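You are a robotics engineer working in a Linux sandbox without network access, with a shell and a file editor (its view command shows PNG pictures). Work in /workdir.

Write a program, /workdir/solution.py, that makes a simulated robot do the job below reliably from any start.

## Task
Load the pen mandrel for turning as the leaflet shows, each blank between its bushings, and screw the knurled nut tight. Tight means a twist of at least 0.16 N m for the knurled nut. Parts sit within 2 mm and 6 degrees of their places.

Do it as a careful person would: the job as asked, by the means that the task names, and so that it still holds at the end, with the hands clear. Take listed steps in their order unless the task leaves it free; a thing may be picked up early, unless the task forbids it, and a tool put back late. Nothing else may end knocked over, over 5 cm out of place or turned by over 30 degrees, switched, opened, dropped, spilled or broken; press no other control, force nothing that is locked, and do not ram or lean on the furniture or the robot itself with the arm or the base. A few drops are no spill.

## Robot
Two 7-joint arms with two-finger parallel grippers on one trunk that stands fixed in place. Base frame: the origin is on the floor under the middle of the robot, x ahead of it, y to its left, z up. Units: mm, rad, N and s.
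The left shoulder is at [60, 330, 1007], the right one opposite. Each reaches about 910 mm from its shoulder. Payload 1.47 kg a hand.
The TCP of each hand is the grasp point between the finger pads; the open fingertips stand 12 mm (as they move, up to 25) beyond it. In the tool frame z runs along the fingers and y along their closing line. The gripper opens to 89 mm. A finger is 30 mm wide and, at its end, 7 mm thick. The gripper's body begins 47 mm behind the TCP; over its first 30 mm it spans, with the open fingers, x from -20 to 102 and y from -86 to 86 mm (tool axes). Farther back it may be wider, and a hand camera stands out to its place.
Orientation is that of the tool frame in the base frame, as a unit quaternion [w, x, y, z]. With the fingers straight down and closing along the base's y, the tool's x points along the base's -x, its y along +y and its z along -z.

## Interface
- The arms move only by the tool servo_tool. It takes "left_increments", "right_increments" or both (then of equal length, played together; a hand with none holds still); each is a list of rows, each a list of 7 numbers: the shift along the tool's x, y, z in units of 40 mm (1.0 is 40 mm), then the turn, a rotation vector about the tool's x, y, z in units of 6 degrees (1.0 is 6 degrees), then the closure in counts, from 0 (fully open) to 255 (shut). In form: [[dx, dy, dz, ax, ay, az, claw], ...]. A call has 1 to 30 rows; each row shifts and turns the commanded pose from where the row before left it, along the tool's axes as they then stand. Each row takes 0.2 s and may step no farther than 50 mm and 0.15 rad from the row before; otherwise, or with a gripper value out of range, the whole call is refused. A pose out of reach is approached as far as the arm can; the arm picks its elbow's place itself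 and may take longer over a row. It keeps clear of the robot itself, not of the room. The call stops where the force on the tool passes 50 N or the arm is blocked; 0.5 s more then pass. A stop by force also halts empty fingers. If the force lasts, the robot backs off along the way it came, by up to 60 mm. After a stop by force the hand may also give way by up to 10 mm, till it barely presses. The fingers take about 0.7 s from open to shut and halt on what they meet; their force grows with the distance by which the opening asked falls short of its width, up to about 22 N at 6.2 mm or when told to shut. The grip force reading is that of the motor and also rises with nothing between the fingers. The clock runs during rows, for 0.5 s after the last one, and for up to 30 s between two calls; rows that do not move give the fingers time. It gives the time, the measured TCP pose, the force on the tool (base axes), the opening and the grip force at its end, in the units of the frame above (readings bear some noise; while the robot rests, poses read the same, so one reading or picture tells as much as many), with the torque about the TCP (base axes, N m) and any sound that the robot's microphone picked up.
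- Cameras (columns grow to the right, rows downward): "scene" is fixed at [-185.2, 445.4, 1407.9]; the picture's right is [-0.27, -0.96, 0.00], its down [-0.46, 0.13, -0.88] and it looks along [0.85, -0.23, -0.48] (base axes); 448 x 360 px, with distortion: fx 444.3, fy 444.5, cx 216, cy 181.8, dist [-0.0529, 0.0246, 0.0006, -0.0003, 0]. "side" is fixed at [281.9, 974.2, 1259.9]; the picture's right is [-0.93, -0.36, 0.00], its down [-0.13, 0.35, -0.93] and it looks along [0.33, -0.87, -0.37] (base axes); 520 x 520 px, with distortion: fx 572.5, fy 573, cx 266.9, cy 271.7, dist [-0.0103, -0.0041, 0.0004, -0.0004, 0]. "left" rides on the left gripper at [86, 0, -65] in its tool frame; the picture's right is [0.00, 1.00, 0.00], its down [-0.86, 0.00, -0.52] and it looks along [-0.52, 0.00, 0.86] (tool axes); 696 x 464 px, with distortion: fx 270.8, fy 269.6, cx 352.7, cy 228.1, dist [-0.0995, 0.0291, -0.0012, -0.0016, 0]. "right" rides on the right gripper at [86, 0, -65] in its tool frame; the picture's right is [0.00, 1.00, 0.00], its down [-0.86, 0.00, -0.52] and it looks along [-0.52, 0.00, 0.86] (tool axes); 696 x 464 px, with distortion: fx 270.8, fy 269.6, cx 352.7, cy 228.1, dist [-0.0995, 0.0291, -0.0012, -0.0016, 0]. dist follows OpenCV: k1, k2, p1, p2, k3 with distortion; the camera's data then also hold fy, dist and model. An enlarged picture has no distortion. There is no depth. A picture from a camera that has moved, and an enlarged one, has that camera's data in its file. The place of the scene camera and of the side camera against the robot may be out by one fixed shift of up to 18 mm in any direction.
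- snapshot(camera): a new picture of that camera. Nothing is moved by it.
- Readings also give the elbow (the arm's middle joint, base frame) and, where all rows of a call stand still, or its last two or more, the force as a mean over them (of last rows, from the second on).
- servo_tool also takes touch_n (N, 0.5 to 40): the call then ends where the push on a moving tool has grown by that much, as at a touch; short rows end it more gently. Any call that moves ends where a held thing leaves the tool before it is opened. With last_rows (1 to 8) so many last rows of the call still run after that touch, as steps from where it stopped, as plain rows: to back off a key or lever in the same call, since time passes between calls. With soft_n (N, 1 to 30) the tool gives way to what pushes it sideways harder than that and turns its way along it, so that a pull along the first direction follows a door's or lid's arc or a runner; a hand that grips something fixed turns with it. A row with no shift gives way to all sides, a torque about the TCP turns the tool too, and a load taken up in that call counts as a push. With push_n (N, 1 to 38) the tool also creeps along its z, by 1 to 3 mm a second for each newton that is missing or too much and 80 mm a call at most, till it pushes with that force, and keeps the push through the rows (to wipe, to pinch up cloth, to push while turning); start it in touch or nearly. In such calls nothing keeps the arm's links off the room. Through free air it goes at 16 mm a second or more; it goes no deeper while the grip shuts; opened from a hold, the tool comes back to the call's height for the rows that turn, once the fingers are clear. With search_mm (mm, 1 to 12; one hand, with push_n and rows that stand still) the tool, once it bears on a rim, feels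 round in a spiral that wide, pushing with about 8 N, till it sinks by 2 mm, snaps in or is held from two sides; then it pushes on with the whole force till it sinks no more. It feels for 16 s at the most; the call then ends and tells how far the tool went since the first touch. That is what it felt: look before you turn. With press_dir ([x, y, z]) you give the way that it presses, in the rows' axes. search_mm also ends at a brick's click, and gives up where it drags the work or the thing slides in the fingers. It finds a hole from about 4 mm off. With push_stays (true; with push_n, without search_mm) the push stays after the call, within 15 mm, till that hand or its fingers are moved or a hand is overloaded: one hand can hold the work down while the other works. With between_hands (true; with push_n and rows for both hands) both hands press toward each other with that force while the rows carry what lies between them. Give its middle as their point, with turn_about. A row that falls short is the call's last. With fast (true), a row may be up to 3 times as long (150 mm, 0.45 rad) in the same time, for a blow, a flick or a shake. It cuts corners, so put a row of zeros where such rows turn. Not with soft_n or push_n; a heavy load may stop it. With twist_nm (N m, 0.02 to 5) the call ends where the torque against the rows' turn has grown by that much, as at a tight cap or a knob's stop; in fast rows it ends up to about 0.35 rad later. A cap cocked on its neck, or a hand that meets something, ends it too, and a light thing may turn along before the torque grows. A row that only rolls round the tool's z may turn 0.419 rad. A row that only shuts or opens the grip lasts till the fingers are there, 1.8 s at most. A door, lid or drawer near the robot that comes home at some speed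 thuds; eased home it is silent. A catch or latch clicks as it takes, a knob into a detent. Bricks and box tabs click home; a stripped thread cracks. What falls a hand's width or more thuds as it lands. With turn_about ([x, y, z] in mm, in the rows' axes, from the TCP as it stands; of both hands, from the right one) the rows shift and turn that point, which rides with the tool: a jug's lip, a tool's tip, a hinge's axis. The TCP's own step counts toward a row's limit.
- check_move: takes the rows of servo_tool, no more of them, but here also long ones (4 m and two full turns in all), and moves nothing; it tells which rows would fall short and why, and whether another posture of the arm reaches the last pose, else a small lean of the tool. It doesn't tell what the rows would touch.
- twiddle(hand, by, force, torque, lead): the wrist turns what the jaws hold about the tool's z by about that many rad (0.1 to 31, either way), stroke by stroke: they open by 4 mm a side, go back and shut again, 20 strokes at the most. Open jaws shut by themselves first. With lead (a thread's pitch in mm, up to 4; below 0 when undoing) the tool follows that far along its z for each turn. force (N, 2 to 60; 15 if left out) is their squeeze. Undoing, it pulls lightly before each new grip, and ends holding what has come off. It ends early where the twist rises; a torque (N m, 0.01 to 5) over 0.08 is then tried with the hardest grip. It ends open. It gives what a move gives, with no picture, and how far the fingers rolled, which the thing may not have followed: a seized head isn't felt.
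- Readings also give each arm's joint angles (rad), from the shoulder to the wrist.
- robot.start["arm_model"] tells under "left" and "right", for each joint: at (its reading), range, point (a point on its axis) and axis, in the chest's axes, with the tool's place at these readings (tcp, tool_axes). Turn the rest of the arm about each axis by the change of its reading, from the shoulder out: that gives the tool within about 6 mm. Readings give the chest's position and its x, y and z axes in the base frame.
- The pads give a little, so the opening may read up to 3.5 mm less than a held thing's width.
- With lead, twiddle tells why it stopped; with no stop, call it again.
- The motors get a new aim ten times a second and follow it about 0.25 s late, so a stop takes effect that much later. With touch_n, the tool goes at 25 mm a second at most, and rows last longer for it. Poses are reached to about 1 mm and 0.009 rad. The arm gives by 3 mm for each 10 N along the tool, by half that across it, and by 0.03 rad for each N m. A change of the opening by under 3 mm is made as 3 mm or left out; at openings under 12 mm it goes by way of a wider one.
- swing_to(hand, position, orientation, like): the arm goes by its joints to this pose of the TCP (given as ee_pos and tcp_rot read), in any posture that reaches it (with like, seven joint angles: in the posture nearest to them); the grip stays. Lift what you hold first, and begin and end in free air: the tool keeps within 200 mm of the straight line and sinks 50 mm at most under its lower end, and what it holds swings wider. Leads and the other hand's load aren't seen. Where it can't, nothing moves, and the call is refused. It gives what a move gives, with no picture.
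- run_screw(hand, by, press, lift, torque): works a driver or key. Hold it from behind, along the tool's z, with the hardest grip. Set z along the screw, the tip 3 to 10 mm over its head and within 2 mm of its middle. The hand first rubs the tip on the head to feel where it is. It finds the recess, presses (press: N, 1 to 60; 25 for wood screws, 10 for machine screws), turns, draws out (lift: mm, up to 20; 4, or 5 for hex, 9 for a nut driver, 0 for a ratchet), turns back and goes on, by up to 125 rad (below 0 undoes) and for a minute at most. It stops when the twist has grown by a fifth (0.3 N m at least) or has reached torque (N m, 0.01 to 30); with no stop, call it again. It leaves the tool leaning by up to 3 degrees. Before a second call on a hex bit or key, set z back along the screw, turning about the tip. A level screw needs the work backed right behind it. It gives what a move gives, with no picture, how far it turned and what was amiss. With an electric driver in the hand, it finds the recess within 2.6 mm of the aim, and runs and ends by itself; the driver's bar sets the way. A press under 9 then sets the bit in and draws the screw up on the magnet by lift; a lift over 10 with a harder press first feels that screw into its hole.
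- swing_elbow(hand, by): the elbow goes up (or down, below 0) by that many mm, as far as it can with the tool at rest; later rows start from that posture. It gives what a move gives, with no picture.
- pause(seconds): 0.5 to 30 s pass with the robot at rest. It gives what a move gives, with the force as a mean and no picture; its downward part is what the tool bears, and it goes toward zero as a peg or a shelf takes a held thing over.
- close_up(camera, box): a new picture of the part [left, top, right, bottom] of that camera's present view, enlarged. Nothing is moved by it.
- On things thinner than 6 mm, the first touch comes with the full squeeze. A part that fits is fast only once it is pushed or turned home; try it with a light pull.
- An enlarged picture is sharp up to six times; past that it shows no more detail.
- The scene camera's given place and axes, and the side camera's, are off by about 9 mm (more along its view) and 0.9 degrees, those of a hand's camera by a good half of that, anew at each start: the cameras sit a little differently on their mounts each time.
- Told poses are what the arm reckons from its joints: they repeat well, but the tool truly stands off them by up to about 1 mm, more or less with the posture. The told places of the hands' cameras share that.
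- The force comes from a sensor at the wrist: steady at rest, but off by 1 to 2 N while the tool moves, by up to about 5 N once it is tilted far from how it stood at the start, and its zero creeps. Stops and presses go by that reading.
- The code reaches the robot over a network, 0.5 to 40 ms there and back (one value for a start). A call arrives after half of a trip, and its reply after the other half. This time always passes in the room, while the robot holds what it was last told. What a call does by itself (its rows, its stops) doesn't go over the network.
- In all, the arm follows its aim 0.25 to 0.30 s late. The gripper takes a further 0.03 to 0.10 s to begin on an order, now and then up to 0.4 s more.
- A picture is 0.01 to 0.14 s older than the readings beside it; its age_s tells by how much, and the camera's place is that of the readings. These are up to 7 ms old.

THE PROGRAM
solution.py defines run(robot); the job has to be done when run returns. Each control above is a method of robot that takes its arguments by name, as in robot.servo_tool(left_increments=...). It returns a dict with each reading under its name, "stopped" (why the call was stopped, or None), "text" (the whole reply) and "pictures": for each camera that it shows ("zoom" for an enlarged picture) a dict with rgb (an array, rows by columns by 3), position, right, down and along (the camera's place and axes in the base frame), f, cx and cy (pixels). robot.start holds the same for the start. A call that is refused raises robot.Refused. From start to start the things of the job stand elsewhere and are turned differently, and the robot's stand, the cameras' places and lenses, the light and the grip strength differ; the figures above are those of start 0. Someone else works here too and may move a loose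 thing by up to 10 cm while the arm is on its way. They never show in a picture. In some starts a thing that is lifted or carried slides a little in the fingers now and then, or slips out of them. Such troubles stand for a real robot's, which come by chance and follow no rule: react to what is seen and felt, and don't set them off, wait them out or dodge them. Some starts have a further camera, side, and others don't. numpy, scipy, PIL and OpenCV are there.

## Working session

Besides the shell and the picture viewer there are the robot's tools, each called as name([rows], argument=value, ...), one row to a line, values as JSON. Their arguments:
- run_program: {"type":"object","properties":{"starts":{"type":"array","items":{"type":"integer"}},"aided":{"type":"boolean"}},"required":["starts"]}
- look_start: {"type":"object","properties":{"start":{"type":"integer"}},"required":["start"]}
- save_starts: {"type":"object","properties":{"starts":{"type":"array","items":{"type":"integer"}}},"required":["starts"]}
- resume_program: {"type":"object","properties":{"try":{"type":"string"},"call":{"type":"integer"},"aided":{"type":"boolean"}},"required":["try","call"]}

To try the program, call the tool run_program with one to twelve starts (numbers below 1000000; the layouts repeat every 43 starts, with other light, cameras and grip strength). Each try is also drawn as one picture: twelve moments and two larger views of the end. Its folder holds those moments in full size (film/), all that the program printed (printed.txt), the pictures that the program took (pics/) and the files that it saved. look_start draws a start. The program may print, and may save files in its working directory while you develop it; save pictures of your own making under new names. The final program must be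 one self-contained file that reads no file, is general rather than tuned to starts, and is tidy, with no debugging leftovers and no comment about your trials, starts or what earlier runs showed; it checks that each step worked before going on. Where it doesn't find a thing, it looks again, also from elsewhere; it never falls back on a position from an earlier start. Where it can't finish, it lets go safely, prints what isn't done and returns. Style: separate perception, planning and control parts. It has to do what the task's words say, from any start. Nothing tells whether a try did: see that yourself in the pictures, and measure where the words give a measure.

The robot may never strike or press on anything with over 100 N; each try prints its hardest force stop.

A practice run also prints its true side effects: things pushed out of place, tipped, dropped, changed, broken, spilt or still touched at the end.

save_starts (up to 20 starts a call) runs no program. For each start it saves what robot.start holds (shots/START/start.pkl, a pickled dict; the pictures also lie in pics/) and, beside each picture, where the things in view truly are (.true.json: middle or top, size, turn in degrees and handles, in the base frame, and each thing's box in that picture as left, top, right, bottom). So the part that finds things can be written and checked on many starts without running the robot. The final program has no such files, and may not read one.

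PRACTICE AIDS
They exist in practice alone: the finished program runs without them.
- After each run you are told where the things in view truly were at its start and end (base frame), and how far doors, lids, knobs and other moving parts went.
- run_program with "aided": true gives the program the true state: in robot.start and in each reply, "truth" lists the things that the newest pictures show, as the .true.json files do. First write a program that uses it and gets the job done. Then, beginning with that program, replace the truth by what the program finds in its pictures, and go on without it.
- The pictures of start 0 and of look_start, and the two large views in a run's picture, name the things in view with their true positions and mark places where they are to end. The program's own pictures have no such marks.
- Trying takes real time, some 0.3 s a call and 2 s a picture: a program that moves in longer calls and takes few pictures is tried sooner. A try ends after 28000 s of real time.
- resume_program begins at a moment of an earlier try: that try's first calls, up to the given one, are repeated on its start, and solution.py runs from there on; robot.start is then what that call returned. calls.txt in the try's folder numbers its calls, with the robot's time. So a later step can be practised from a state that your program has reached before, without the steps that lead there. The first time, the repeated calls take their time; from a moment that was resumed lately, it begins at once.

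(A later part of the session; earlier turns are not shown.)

```bash
cd /workdir && cat src/00_head.py src/10_geometry.py src/20_models.py src/30_pictures.py
```

```text
"""Load a pen mandrel as its leaflet shows and screw the knurled nut tight.

The leaflet's order, from the collar up: spacer, steel bushing (step up), long blank,
brass bushing, short blank, black bushing (step down), spacer, knurled nut (boss down).

Sections: geometry, the kit and the hand as models, perception, planning, control, the job.
Units are mm, rad and N, in the robot's base frame unless a name says otherwise.
"""
from contextlib import contextmanager
from dataclasses import dataclass, field
from functools import cached_property, lru_cache, reduce
from itertools import product

import cv2
import numpy as np
from scipy import ndimage
from scipy.optimize import least_squares
from scipy.spatial import KDTree


# ======================================================================================
# Geometry
# ======================================================================================

EX, EY, UP = np.eye(3)
deg = np.radians


def unit(v):
    v = np.asarray(v, float)
    return v / np.linalg.norm(v, axis=-1, keepdims=True)


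def wrap(angle, period=2 * np.pi):
    """The angle brought into -period/2 .. period/2."""
    return (angle + period / 2) % period - period / 2


def rotation(vector):
    return cv2.Rodrigues(np.asarray(vector, float))[0]


def rotation_vector(matrix):
    return cv2.Rodrigues(np.ascontiguousarray(matrix))[0].ravel()


def turn_between(a, b):
    return float(np.linalg.norm(rotation_vector(a.T @ b)))


def heading(azimuth):
    return np.array([np.cos(azimuth), np.sin(azimuth), 0.0])


def azimuth_of(v):
    return float(np.arctan2(v[1], v[0]))


def flat_distance(a, b):
    return float(np.hypot(a[0] - b[0], a[1] - b[1]))


def grid(*axes):
    """All combinations of the given values, one a row."""
    return np.stack(np.meshgrid(*axes, indexing="ij"), -1).reshape(-1, len(axes)).astype(float)


def span(half, step):
    return np.arange(-np.floor(half / step), np.floor(half / step) + 0.5) * step


class Pose:
    """A place p and axes R (as columns)."""

    def __init__(self, p, R=None):
        self.p = np.array(p, float)
        self.R = np.eye(3) if R is None else np.array(R, float)

    def __matmul__(self, other):
        return Pose(self.p + self.R @ other.p, self.R @ other.R)

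    def inverse(self):
        return Pose(-self.R.T @ self.p, self.R.T)

    def to_world(self, points):
        return np.asarray(points, float) @ self.R.T + self.p

    def to_local(self, points):
        return (np.asarray(points, float) - self.p) @ self.R

    def coordinates(self, points):
        """The points' local x, y and z, each as an array of its own."""
        flat = self.R.T @ np.reshape(points, (-1, 3)).T - (self.p @ self.R)[:, None]
        return flat.reshape(3, *np.shape(points)[:-1])

    def shifted(self, shift):
        return Pose(self.p + shift, self.R)

    def at_height(self, z):
        return Pose([self.p[0], self.p[1], z], self.R)

    def nudged(self, change, axes=np.eye(3)):
        """Shifted by change[:3] and turned about its own origin by change[3:], both in `axes`."""
        return Pose(self.p + axes @ change[:3], rotation(axes @ change[3:]) @ self.R)

    def toward(self, other, share):
        return self.nudged(share * np.r_[other.p - self.p, rotation_vector(other.R @ self.R.T)])

    @property
    def yaw(self):
        return azimuth_of(self.R[:, 0])


FLIP = Pose([0, 0, 0], rotation(np.pi * EX))


def yawed(p, yaw):
    return Pose(p, rotation(yaw * UP))


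def along(route, step):
    """Poses on the straight legs between those of the route, so close that a hand moves by about `step` between them."""
    yield route[0]
    for a, b in zip(route, route[1:]):
        count = int(np.ceil((np.linalg.norm(b.p - a.p) + 150 * turn_between(a.R, b.R)) / step))
        yield from (a.toward(b, (k + 1) / count) for k in range(count))


def beyond(overs):
    """The signed distance from a solid, given how far the points lie beyond its faces in each direction."""
    return np.sqrt(sum(np.maximum(over, 0) ** 2 for over in overs)) + np.minimum(reduce(np.maximum, overs), 0)


class Box:
    def __init__(self, pose, half):
        self.pose, self.half = pose, np.array(half, float)

    @classmethod
    def between(cls, low, high):
        low, high = np.minimum(low, high), np.maximum(low, high)
        return cls(Pose((low + high) / 2), (high - low) / 2)

    def placed(self, pose):
        return Box(pose @ self.pose, self.half)

    def distance(self, points):
        """Signed distance of the points from the surface."""
        return beyond([np.abs(along) - half for along, half in zip(self.pose.coordinates(points), self.half)])

    def hides(self, points, eye):
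        """Which of the points have this box between themselves and the eye."""
        start = self.pose.to_local(eye)
        way = self.pose.to_local(points) - start + 1e-9
        a, b = (-self.half - start) / way, (self.half - start) / way
        enter, leave = np.minimum(a, b).max(-1), np.maximum(a, b).min(-1)
        return (enter < leave) & (leave > 0) & (enter < 1)

    def surface(self, step):
        ticks = [np.linspace(-h, h, int(np.ceil(2 * h / step)) + 1) for h in self.half]
        points = grid(*ticks)
        return self.pose.to_world(points[(np.abs(points) > self.half - 1e-6).any(1)])


class Cylinder:
    """Round about the z axis of its pose, which lies in its middle."""

    def __init__(self, pose, radius, half_length):
        self.pose, self.half = pose, np.array([radius, radius, half_length], float)

    def placed(self, pose):
        return Cylinder(pose @ self.pose, self.half[0], self.half[2])

    def distance(self, points):
        x, y, z = self.pose.coordinates(points)
        return beyond([np.sqrt(x * x + y * y) - self.half[0], np.abs(z) - self.half[2]])


def circle(radius, z, count, centre=(0, 0)):
    """Points on a level circle, and their tangents."""
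    a = (np.arange(count) + 0.5) * 2 * np.pi / count
    points = np.stack([centre[0] + radius * np.cos(a), centre[1] + radius * np.sin(a), np.full(count, z)], 1)
    return points, np.stack([-np.sin(a), np.cos(a), np.zeros(count)], 1)


def segment(a, b, count):
    """Points on a straight line, and their tangents."""
    a, b = np.array(a, float), np.array(b, float)
    share = (np.arange(count)[:, None] + 0.5) / count
    return a + share * (b - a), np.tile(unit(b - a), (count, 1))


def rectangle(half_x, half_y, z, step):
    corners = [(half_x, half_y, z), (-half_x, half_y, z), (-half_x, -half_y, z), (half_x, -half_y, z)]
    return joined(segment(a, b, max(2, round(np.linalg.norm(np.subtract(a, b)) / step)))
                  for a, b in zip(corners, corners[1:] + corners[:1]))


def flanks(radius, z0, z1, eye, count):
    """The two outlines of an upright cylinder as seen from the eye."""
    distance = np.hypot(eye[0], eye[1])
    if distance < 1.5 * radius:
        return np.zeros((0, 3)), np.zeros((0, 3))
    ends = [radius * heading(azimuth_of(eye) + side * np.arccos(radius / distance)) for side in (-1, 1)]
    return joined(segment(end + z0 * UP, end + z1 * UP, count) for end in ends)


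def joined(curves):
    points, tangents = zip(*curves)
    return np.concatenate(points), np.concatenate(tangents)


# ======================================================================================
# Models: the kit and the hand
# ======================================================================================

BENCH_HEIGHT = 730.0    # only where the search begins; heights are then taken from the mandrel


class Shade:
    """Ranges of lightness, warmth and yellowness, all measured against the colour of the bench."""
    SOFTNESS = np.array([0.25, 0.04, 0.035], np.float32)

    def __init__(self, *ranges):
        self.ranges = np.array(ranges, np.float32)

    def match(self, tones):
        """From 0 to 1, how well the tones fit any of the ranges."""
        return np.max([np.clip(1 + np.minimum(tones - low, high - tones) / self.SOFTNESS, 0, 1).prod(-1)
                       for low, high in self.ranges.transpose(0, 2, 1)], axis=0)


BLUE = Shade([(-0.9, 0.6), (-0.06, 0.04), (-0.03, 0.03)])
DARK_WOOD = Shade([(-0.6, 0.7), (0.24, 0.38), (-0.03, 0.06)])
ORANGE_WOOD = Shade([(-0.4, 1.0), (0.33, 0.58), (0.04, 0.25)], [(0.45, 1.2), (0.2, 0.5), (0.02, 0.3)])
PALE_WOOD = Shade([(-0.7, 0.7), (0.28, 0.40), (0.06, 0.13)])
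RED_WOOD = Shade([(-1.6, 0.2), (0.22, 0.60), (-0.80, -0.12)])
WHITE = Shade([(-0.05, 1.2), (0.10, 0.20), (-0.04, 0.04)])
PAPER = Shade([(0.0, 1.2), (0.11, 0.26), (-0.05, 0.05)])
STEEL = Shade([(-0.45, 0.9), (0.12, 0.25), (-0.05, 0.03)])
BLACK = Shade([(-2.5, -0.6), (0.06, 0.27), (-0.06, 0.04)], [(-0.6, -0.25), (0.08, 0.19), (-0.05, 0.03)])
BRASS = Shade([(-1.6, 1.0), (0.25, 1.2), (0.19, 1.5)], [(0.55, 1.2), (0.14, 0.22), (0.05, 1.0)])


@dataclass(frozen=True, eq=False)
class Kind:
    """A kind of part. Its frame lies in its middle, with z pointing up once it is on the mandrel."""
    name: str
    shade: Shade
    barrels: tuple      # (radius or half width, from z, to z), z from the lower end
    bore: float
    rims: tuple         # (radius, z) of the circles that show as edges
    band: tuple         # (from z, to z) of the stretch that the fingers hold and that the stack bears on
    square: bool = False
    reversible: bool = True

    @property
    def length(self):
        return self.barrels[-1][2]

    @property
    def radius(self):
        return max(barrel[0] for barrel in self.barrels)

    @property
    def diagonal(self):
        return float(np.hypot(self.length, 2 * self.radius))

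    def level(self, z):
        """A height above the lower end as a z in the part's frame."""
        return z - self.length / 2

    def solid(self):
        if self.square:
            return Box(Pose([0, 0, 0]), [self.radius, self.radius, self.length / 2])
        return Cylinder(Pose([0, 0, 0]), self.radius, self.length / 2)

    def contains(self, points, skin=0.25):
        r, z = np.hypot(points[..., 0], points[..., 1]), points[..., 2] + self.length / 2
        across = np.abs(points[..., :2]).max(-1) if self.square else r
        inside = np.zeros(r.shape, bool)
        for radius, z0, z1 in self.barrels:
            inside |= (across < radius - skin) & (z > z0 + skin) & (z < z1 - skin)
        return inside & (r > self.bore + skin)

    def unhidden(self, points, eye):
        steps = np.geomspace(0.5, self.length + 2 * self.radius, 28)[:, None, None]
        return ~self.contains(points + steps * unit(eye - points)).any(0)

    def skin(self, eye):
        """Points on the surface that shows from the eye, in the part's frame."""
        rings = []
        for radius, z0, z1 in self.barrels:
            around = rectangle(radius, radius, 0, 5.0)[0] if self.square else circle(radius, 0, 20)[0]
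            rings += [around + self.level(z) * UP for z in np.arange(z0 + 1, z1, 4.0 if self.square else 2.0)]
            rings += [circle((radius + self.bore) / 2, self.level(z), 20)[0] for z in (z0, z1)]
        points = np.vstack(rings)
        return points[self.unhidden(points, eye)]

    def half_height(self, axis_rise):
        """How far its middle lies above its lowest point when its axis has that upward component."""
        across = np.sqrt(max(0.0, 1 - axis_rise ** 2))
        return max(radius * across - axis_rise * self.level(z) for radius, *ends in self.barrels for z in ends)

    def edges(self, eye, step):
        """Points and tangents of the edges that show from the eye, in the part's frame."""
        curves = [circle(r, self.level(z), max(10, round(2 * np.pi * r / step))) for r, z in self.rims]
        for radius, z0, z1 in self.barrels:
            z0, z1, count = self.level(z0), self.level(z1), max(2, round((z1 - z0) / step))
            if self.square:
                curves += [rectangle(radius, radius, z, step) for z in (z0, z1)]
                curves += [segment((x, y, z0), (x, y, z1), count) for x, y in grid([-radius, radius], [-radius, radius])]
            else:
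                curves.append(flanks(radius, z0, z1, eye, count))
        points, tangents = joined(curves)
        seen = self.unhidden(points, eye)
        return points[seen], tangents[seen]


SPACER = Kind("spacer", WHITE, ((7.5, 0, 14),), 4.2,
              ((7.5, 0.3), (7.5, 13.7), (4.2, 0.7), (4.2, 13.3)), (0, 14))
STEEL_BUSHING = Kind("steel bushing", STEEL, ((7, 0, 12), (5.7, 12, 17), (5.1, 17, 19)), 4.3,
                     ((7, 0.3), (7, 11.6), (5.1, 19), (4.45, 19), (4.3, 0.4)), (0, 12), reversible=False)
BRASS_BUSHING = Kind("brass bushing", BRASS, ((5.1, 0, 2), (5.7, 2, 7), (8.5, 7, 19), (5.7, 19, 24), (5.1, 24, 26)), 4.3,
                     ((5.1, 0), (4.45, 0), (8.5, 7.4), (8.5, 18.6), (5.1, 26), (4.45, 26)), (7, 19))
BLACK_BUSHING = Kind("black bushing", BLACK, ((5.1, 0, 2), (5.7, 2, 7), (8, 7, 19)), 4.3,
                     ((5.1, 0), (4.45, 0), (8, 7.3), (8, 18.7), (4.3, 18.6)), (7, 19), reversible=False)
LONG_BLANK = Kind("long blank", RED_WOOD, ((11, 0, 58),), 6.1, ((6.4, 0), (6.05, 0.3), (6.05, 57.7), (6.4, 58)), (0, 58), square=True)
SHORT_BLANK = Kind("short blank", PALE_WOOD, ((11, 0, 48),), 6.1, ((6.4, 0), (6.05, 0.3), (6.05, 47.7), (6.4, 48)), (0, 48), square=True)
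NUT = Kind("knurled nut", BRASS, ((7.5, 0, 4), (12.8, 4, 15)), 4.3,
           ((7.5, 0), (4.3, 0), (12.1, 4), (12.8, 4.8), (12.8, 14.2), (12.1, 15), (4.35, 15)), (4, 15), reversible=False)

STACK = (SPACER, STEEL_BUSHING, LONG_BLANK, BRASS_BUSHING, SHORT_BLANK, BLACK_BUSHING, SPACER, NUT)
KINDS = tuple(dict.fromkeys(STACK))


class Mandrel:
    """Its frame lies on the base's top, under the rod, with x along the base's long side."""
    BASE = (60.0, 40.0)
    BASE_THICKNESS = 18.0
    SCREWS = grid([-48, 48], [-28, 28], [0])
    SCREW_RADIUS = 4.0
    FLANGE = (16.0, 4.0)
    COLLAR = (11.0, 16.0)
    ROD_RADIUS = 4.0
    TIP = (3.0, 193.4)
    PITCH = 1.25
    LANDMARKS = np.vstack([SCREWS, [0, 0, TIP[1]]])

    @classmethod
    def edges(cls, eye, step):
        curves = [rectangle(*cls.BASE, -0.5, 3 * step), circle(*cls.FLANGE, round(50 / step)), circle(*cls.TIP, round(40 / step))]
        curves += [circle(cls.SCREW_RADIUS, 0, round(25 / step), screw[:2]) for screw in cls.SCREWS]
        return joined(curves)


class RodTip:
    """The rod's flat end, in a frame at its middle."""

    @staticmethod
    def edges(eye, step):
        return circle(Mandrel.TIP[0], 0, 48)


@dataclass(frozen=True, eq=False)
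class Slab:
    """A kind of oblong fixture. Its frame lies in the middle of its top."""
    shade: Shade
    half: tuple
    height: float
    pegs: tuple = ()
    peg_radius: float = 0.0
    PEG_HEIGHT = 11.0

    def edges(self, eye, step):
        pegs = [circle(self.peg_radius, self.PEG_HEIGHT, 10, peg) for peg in self.pegs]
        return joined([rectangle(*self.half, -0.5, 3 * step)] + pegs)

    def body(self):
        return Box(Pose(-self.height / 2 * UP), [*self.half, self.height / 2])

    def solids(self):
< truncated lines 382-459 >
...l(0 if kind is NUT else kind.band[0])) * UP)

    def goal(self):
        """Where the next part is to be let go: on its seat, but the nut on the rod's end."""
        seat = self.seat(self.loaded)
        return seat.at_height(self.tip[2] + NUT.length / 2) if STACK[self.loaded] is NUT else seat

    def base(self):
        half = Mandrel.BASE_THICKNESS / 2
        return Box(self.mandrel.shifted(-half * UP), [*Mandrel.BASE, half])

    def rod_blinds(self):
        """Boxes round the rod and what is on it."""
        boxes = [Box.between([-6, -6, 0], [6, 6, Mandrel.TIP[1] + 2]).placed(self.mandrel)]
        for index, kind in enumerate(STACK[:self.loaded]):
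            boxes.append(Box(self.seat(index), np.add([kind.radius, kind.radius, kind.length / 2], 1.5)))
        return boxes

    def floors(self, point, reach):
        """The heights of the surfaces within reach of the point on which a part may rest."""
        boxes = [self.base()] + [fixture.solids()[0] for fixture in self.fixtures if isinstance(fixture.model, Slab)]
        gaps = [float((np.abs(box.pose.to_local(point)) - box.half)[:2].max()) for box in boxes]
        heights = [box.pose.p[2] + box.half[2] for box, gap in zip(boxes, gaps) if gap < reach]
        return sorted(set(heights + [self.bench] * (min(gaps) > -reach)))

    def fixed_solids(self):
        """All but the loose parts; the bench comes first."""
        foot = self.mandrel.p
        solids = [Box(Pose([foot[0], foot[1], self.bench - 100]), [1500, 1500, 100]), self.base()]
        solids += [upright_cylinder(foot, *size) for size in (Mandrel.FLANGE, Mandrel.COLLAR, (Mandrel.ROD_RADIUS, Mandrel.TIP[1]))]
        solids += [Part(STACK[index], self.seat(index)).solid() for index in range(self.loaded)]
        return solids + [solid for fixture in self.fixtures for solid in fixture.solids()]

    def solids(self, without=None):
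        return self.fixed_solids() + [part.solid() for part in self.parts if part is not without]


FULL_OPENING = 88.8
FINGER_HALF_WIDTH = 15.0
CAMERA_IN_TOOL = Pose([86, 0, -65], np.array([[0, 1, 0], [-0.857, 0, -0.515], [-0.515, 0, 0.857]]).T)


def fingertip_reach(opening):
    """How far the fingertips stand beyond the TCP; they swing on 55 mm links."""
    sideways = 35.5 - (FULL_OPENING - opening) / 2
    return float(np.sqrt(55.0 ** 2 - sideways ** 2) - 30.0)


def finger_boxes(opening):
    """Pads, their backs and the linkage, in the tool frame."""
    tip, gap, boxes = fingertip_reach(opening), opening / 2, []
    for side in (-1, 1):
        knuckle, elbow = np.array([0, side * (gap + 11), tip - 49]), np.array([0, side * (51 + 0.75 * gap), tip - 76 - 0.3 * gap])
        link = Pose((knuckle + elbow) / 2, rotation(np.arctan2(*(elbow - knuckle)[:0:-1]) * EX))
        boxes += [Box.between([-15, side * gap, tip - 40], [15, side * (gap + 7), tip]),
                  Box.between([-8.5, side * (gap + 7), tip - 45], [8.5, side * (gap + 13.5), tip - 8]),
                  Box.between([-16, side * (gap + 3), -50], [16, side * (gap + 18), tip - 38]),
                  Box(link, [8, np.linalg.norm(elbow - knuckle) / 2 + 3, 8])]
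    return boxes


class Fingers:
    """The edges of the fingers that the hand's camera sees at that opening, in the tool frame."""

    def __init__(self, opening):
        self.gap, self.tip = opening / 2, fingertip_reach(opening)
        self.landmarks = grid([-FINGER_HALF_WIDTH, FINGER_HALF_WIDTH], [0], [self.tip])

    def edges(self, eye, step):
        lines = (((15, 6.7, -37), (15, 6.7, -3), 24), ((14.5, 2.2, -0.9), (14.5, 6, -0.9), 8), ((11, 0, -0.3), (-11, 0, -0.3), 16),
                 ((-15.9, 0, -4), (-15.9, 0, -34), 16), ((15, 2.2, -38.6), (15, 6, -38.6), 8))
        origin = np.array([0, self.gap, self.tip])
        return joined(segment((origin + a) * [1, side, 1], (origin + b) * [1, side, 1], count) for a, b, count in lines for side in (-1, 1))


def body_points():
    """Points on the gripper's tapering body, in the tool frame."""
    rings = [Box.between([-18, -48, -48], [18, 48, -47]).surface(8.0), Box.between([-59, -17, -122], [-34, 17, -86]).surface(7.0),
             Box.between([-14, 38, -195], [14, 55, -160]).surface(8.0)]
    for z in np.arange(-52.0, -170.0, -8.0):
        half_x, half_y, corner = (np.interp(-z, [50, 85, 160], sizes) for sizes in ([22, 28, 38], [54, 54, 41], [10, 16, 34]))
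        around = circle(1.0, 0, 40)[0]
        flat = rectangle(half_x - corner, half_y - corner, 0, 7.0)[0]
        rings.append(np.sign(around) * [half_x - corner, half_y - corner, 0] + corner * around + z * UP)
        rings.append(flat + corner * np.sign(flat) * (np.abs(flat) > np.array([half_x, half_y, corner + 1]) - corner - 1e-6) + z * UP)
    return np.vstack(rings)


CAMERA_BOXES = (Box(Pose([96, 0, -84], rotation(deg(-28) * EY)), [14, 12, 13]),
                Box(Pose([60, 0, -109], rotation(deg(-33) * EY)), [30, 10, 6]))


def facing(azimuth, tilt):
    """Tool axes with the camera's side toward the azimuth and the fingers swung from straight down toward it."""
    return rotation(azimuth * UP) @ rotation(-tilt * EY) @ np.diag([1.0, -1.0, -1.0])


# ======================================================================================
# Perception: pictures, and fitting models to their edges
# ======================================================================================

class Picture:
    """A picture with its camera. `mount` corrects the told camera pose; `blinds` are boxes in the way."""

    def __init__(self, shot, mount=np.zeros(6), blinds=()):
        self.shot, self.blinds = shot, blinds
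        self.rgb = np.asarray(shot["rgb"])
        told = Pose(shot["position"], np.stack([shot["right"], shot["down"], shot["along"]], 1))
        self.camera = told.nudged(mount, told.R)
        self.eye = self.camera.p

    def remounted(self, mount):
        return Picture(self.shot, mount, self.blinds)

    def project(self, points):
        local = self.camera.to_local(points)
        depth = np.maximum(local[..., 2], 1e-3)
        x, y = local[..., 0] / depth, local[..., 1] / depth
        if "dist" in self.shot:
            k1, k2, p1, p2, k3 = self.shot["dist"]
            rr = np.minimum(x * x + y * y, 9.0)
            gain = 1 + rr * (k1 + rr * (k2 + rr * k3))
            x, y = (x * gain + 2 * p1 * x * y + p2 * (rr + 2 * x * x),
                    y * gain + 2 * p2 * x * y + p1 * (rr + 2 * y * y))
        f = self.shot["f"]
        return np.stack([self.shot["cx"] + f * x, self.shot["cy"] + self.shot.get("fy", f) * y], -1)

    def scale(self, point):
        """Pixels to the millimetre at that point."""
        return self.shot["f"] / max(self.camera.to_local(point)[2], 1.0)

    def frames(self, points, border=3):
        local, pixel = self.camera.to_local(points), self.project(points)
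        size = np.array(self.rgb.shape[1::-1])
        ahead = local[..., 2] > 0.5 * np.linalg.norm(local, axis=-1)
        return ahead & ((pixel > border) & (pixel < size - 1 - border)).all(-1)

    def shows(self, points, border=3):
        seen = self.frames(points, border)
        for box in self.blinds:
            seen[seen] = ~box.hides(points[seen], self.eye)
        return seen

    @staticmethod
    def sample(image, pixels):
        flat = pixels.reshape(-1, 2).astype(np.float32)
        padded = np.pad(flat, ((0, -len(flat) % 1024), (0, 0))).reshape(-1, 1024, 2)
        values = cv2.remap(image, padded, None, cv2.INTER_LINEAR, borderMode=cv2.BORDER_REPLICATE)
        return values.reshape(-1, *image.shape[2:])[:len(flat)].reshape(*pixels.shape[:-1], *image.shape[2:])

    @cached_property
    def smooth(self):
        return cv2.GaussianBlur(self.rgb.astype(np.float32), (0, 0), 0.9)

    def colours(self, points):
        return self.sample(self.smooth, self.project(points))

    def tones(self, points):
        """Lightness, warmth and yellowness at the points."""
        red, green, blue = np.moveaxis(np.log(self.colours(points) + 8), -1, 0)
        return np.stack([(red + green + blue) / 3, (red - blue) / 2, 2 * green - red - blue], -1)

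    @cached_property
    def slopes(self):
        """The colour gradient's tensor (xx, xy, yy), on a scale that lifts dark edges."""
        tone = 100 * np.log(self.smooth + 25)
        grey = tone.mean(2, keepdims=True)
        tone = grey + 1.5 * (tone - grey)
        gx, gy = (cv2.Sobel(tone, cv2.CV_32F, dx, 1 - dx, scale=0.125) for dx in (1, 0))
        return np.stack([(gx * gx).mean(2), (gx * gy).mean(2), (gy * gy).mean(2)], -1)

    @cached_property
    def ridges(self):
        """The pixels on the crests of edges, and a weight for each."""
        xx, xy, yy = np.moveaxis(self.slopes, -1, 0)
        strength, angle = np.sqrt(xx + yy), 0.5 * np.arctan2(2 * xy, xx - yy)
        pixels = np.argwhere(strength > 2.0)[:, ::-1]
        here, across = (image[pixels[:, 1], pixels[:, 0]] for image in (strength, angle))
        across = np.stack([np.cos(across), np.sin(across)], 1)
        crest = (here >= self.sample(strength, pixels + across)) & (here >= self.sample(strength, pixels - across))
        return pixels[crest].astype(float), np.minimum(here[crest] - 2.0, 6.0)

    def edge_strength(self, pixels, normals):
        """How much more the colour changes across an edge with these normals than along it."""
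        xx, xy, yy = np.moveaxis(self.sample(self.slopes, pixels), -1, 0)
        nx, ny = normals[..., 0], normals[..., 1]
        across = np.maximum(xx * nx * nx + 2 * xy * nx * ny + yy * ny * ny, 0)
        return np.maximum(np.sqrt(across) - 1.5 * np.sqrt(np.maximum(xx + yy - across, 0)), 0)

    def outline(self, model, pose, step):
        """The model's visible edge points, in its own frame, and their normals in the picture."""
        local, tangents = model.edges(pose.to_local(self.eye), step)
        points = pose.to_world(local)
        along = self.project(points + 0.2 * tangents @ pose.R.T) - self.project(points)
        size = np.linalg.norm(along, axis=1)
        keep = self.shows(points) & (size > 0.06 * self.scale(pose.p))
        along = along[keep] / size[keep, None]
        return local[keep], np.stack([-along[:, 1], along[:, 0]], 1)


def evidence(strength):
    return strength / (strength + 1.5)


def edge_scores(model, pose, pictures, shifts=np.zeros((1, 3)), step=1.5):
    """For each shift of the pose, the share (0..1) of the model's edges that the pictures bear out."""
    total, count = np.zeros(len(shifts)), 0
    for picture in pictures:
        local, normals = picture.outline(model, pose, step)
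        if len(local):
            pixels = picture.project(pose.to_world(local) + shifts[:, None])
            total += evidence(picture.edge_strength(pixels, normals)).sum(1)
            count += len(local)
    return total / max(count, 20)


def search(model, poses, pictures, shifts, step=1.5):
    """The best of the poses, each tried at all shifts, and its score."""
    best = (-1.0, None)
    for pose in poses:
        scores = edge_scores(model, pose, pictures, shifts, step)
        if scores.max() > best[0]:
            best = (scores.max(), pose.shifted(shifts[scores.argmax()]))
    return best[1], best[0]


def nearest_edges(picture, pixels, normals, reach):
    """Offsets along the normals to the best edge within `reach` pixels, and how sure each is."""
    offsets = np.linspace(-reach, reach, 2 * int(np.ceil(1.5 * reach)) + 1)
    strength = picture.edge_strength(pixels[:, None] + offsets[:, None] * normals[:, None], normals[:, None])
    before, here, after = strength[:, :-2], strength[:, 1:-1], strength[:, 2:]
    merit = np.where((here >= before) & (here > after), evidence(here), 0) * np.exp(-0.7 * (offsets[1:-1] / reach) ** 2)
    rows, best = np.arange(len(pixels)), merit.argmax(1)
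    a, b, c = before[rows, best], here[rows, best], after[rows, best]
    fine = np.clip(0.5 * (a - c) / np.minimum(a - 2 * b + c, -1e-6), -0.5, 0.5)
    return offsets[best + 1] + fine * (offsets[1] - offsets[0]), merit[rows, best]


def refine(model, start, pictures, freedom, axes=np.eye(3), reaches=(1.5, 1.0, 0.6, 0.4), step=0.7):
    """Pull the model onto the pictures' edges. `freedom` gives the likely size of its three
    shifts and three turns in `axes`; `reaches` are the distances (mm) searched round by round."""
    freedom = np.maximum(np.asarray(freedom, float), 1e-6)
    change, probe = np.zeros(6), np.array([0.05] * 3 + [5e-4] * 3)
    for reach in reaches:
        pose, slopes, gaps, weights = start.nudged(change, axes), [], [], []
        probed = [start.nudged(change + d, axes) for d in np.diag(probe)]
        for picture in pictures:
            local, normals = picture.outline(model, pose, step)
            if len(local) < 5:
                continue
            scale, pixels = picture.scale(pose.p), picture.project(pose.to_world(local))
            offsets, sureness = nearest_edges(picture, pixels, normals, max(2.0, reach * scale))
            moves = np.stack([picture.project(other.to_world(local)) - pixels for other in probed], -1)
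            slopes.append((moves * normals[..., None]).sum(1) / probe / scale)
            gaps.append(offsets / scale)
            weights.append(sureness ** 2 / (0.15 ** 2 + (1.0 / scale) ** 2))
        if not gaps:
            break
        slopes, gaps, weights = np.concatenate(slopes) * freedom, np.concatenate(gaps), np.concatenate(weights)
        update = np.zeros(6)
        for softness in (1.0, 0.5, 0.3, 0.3, 0.3):
            w = weights / (1 + ((gaps - slopes @ update) / (softness * reach)) ** 2) ** 2
            update = np.linalg.solve(slopes.T @ (w[:, None] * slopes) + np.eye(6), slopes.T @ (w * gaps) - change / freedom)
        change = change + update * freedom
    return start.nudged(change, axes)


def warmth(rgb):
    """Positive for wood and brass, near zero for grey, negative for the blue bench."""
    return (rgb[..., 0] - rgb[..., 2]) / (rgb[..., 0] + rgb[..., 2] + 16)


class Plan:
    """A raster on a level plane: rows run along the frame's x, columns along its y."""

    def __init__(self, frame, half_x, half_y, step):
        xs, ys = span(half_x, step), span(half_y, step)
        self.frame, self.step = frame, step
        self.local = grid(xs, ys, [0]).reshape(len(xs), len(ys), 3)
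        self.points = frame.to_world(self.local)

    def view(self, picture, lift=0.0):
        """The picture's colours on the raster, and where it has any."""
        points = self.points + lift * UP
        return picture.colours(points), picture.frames(points)


def convolved(image, kernel):
    return cv2.filter2D(image.astype(np.float32), -1, (kernel / kernel.sum()).astype(np.float32), borderType=cv2.BORDER_CONSTANT)


def kernel_axes(half, step, yaw):
    """Coordinates of a kernel's cells along and across a direction."""
    x, y = np.meshgrid(span(half, step), span(half, step), indexing="ij")
    return x * np.cos(yaw) + y * np.sin(yaw), y * np.cos(yaw) - x * np.sin(yaw)
```

```bash
cd /workdir && sed -n 168,255p src/20_models.py
```

```text
    def body(self):
        return Box(Pose(-self.height / 2 * UP), [*self.half, self.height / 2])

    def solids(self):
        return [self.body()] + [upright_cylinder(np.r_[peg, 0], self.peg_radius, self.PEG_HEIGHT) for peg in self.pegs]


BUSHING_BOARD = Slab(DARK_WOOD, (73.0, 48.0), 15.0, tuple(grid([-50, 0, 50], [-26, 26])), 3.2)
BLANK_STAND = Slab(DARK_WOOD, (58.0, 30.0), 15.0, tuple(grid([-30, 30], [0])), 4.5)
KIT_TRAY = Slab(ORANGE_WOOD, (105.0, 145.0), 36.0)


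class Leaflet:
    """Its frame lies in the middle of its foot, with y pointing behind it."""
    HALF_WIDTH, LENGTH, LEAN = 210.0, 282.0, deg(20)

    @classmethod
    def solids(cls):
        sheet = Box(Pose([0, 10, cls.LENGTH / 2]), [cls.HALF_WIDTH + 15, 14, cls.LENGTH / 2 + 5])
        return [sheet.placed(Pose([0, 0, 0], rotation(-cls.LEAN * EX))), Box(Pose([0, 145, 130]), [cls.HALF_WIDTH + 15, 60, 135])]


class Wall:
    """Its frame lies on its face, with x pointing into it."""

    @staticmethod
    def solids():
        return [Box(Pose([200, 0, 0]), [200, 2000, 2000])]


@dataclass(eq=False)
class Fixture:
    model: object
    pose: Pose

    def solids(self):
        return [solid.placed(self.pose) for solid in self.model.solids()]


@dataclass(eq=False)
class Part:
    kind: Kind
    pose: Pose

    @property
    def axis(self):
        return self.pose.R[:, 2]

    @property
    def lean(self):
        return float(np.arccos(np.clip(self.axis[2], -1, 1)))

    def solid(self):
        return self.kind.solid().placed(self.pose)


def upright_cylinder(foot, radius, height):
    return Cylinder(Pose(foot + height / 2 * UP), radius, height / 2)


@dataclass
class Scene:
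    """What is known of the bench."""
    mandrel: Pose
    fixtures: list = field(default_factory=list)    # boards, tray and leaflet
    parts: list = field(default_factory=list)       # the loose parts
    bare: np.ndarray = None                         # places where the bench is bare
    loaded: int = 0                                 # how many parts of STACK are on the rod

    @property
    def bench(self):
        return self.mandrel.p[2] - Mandrel.BASE_THICKNESS

    @property
    def tip(self):
        return self.mandrel.to_world(Mandrel.LANDMARKS[-1])

    def seat(self, index):
        """The pose of STACK[index] on the loaded mandrel."""
        kind = STACK[index]
        below = Mandrel.COLLAR[1] + sum(other.band[1] - other.band[0] for other in STACK[:index])
        return self.mandrel.shifted((below - kind.level(0 if kind is NUT else kind.band[0])) * UP)

    def goal(self):
        """Where the next part is to be let go: on its seat, but the nut on the rod's end."""
        seat = self.seat(self.loaded)
        return seat.at_height(self.tip[2] + NUT.length / 2) if STACK[self.loaded] is NUT else seat
```

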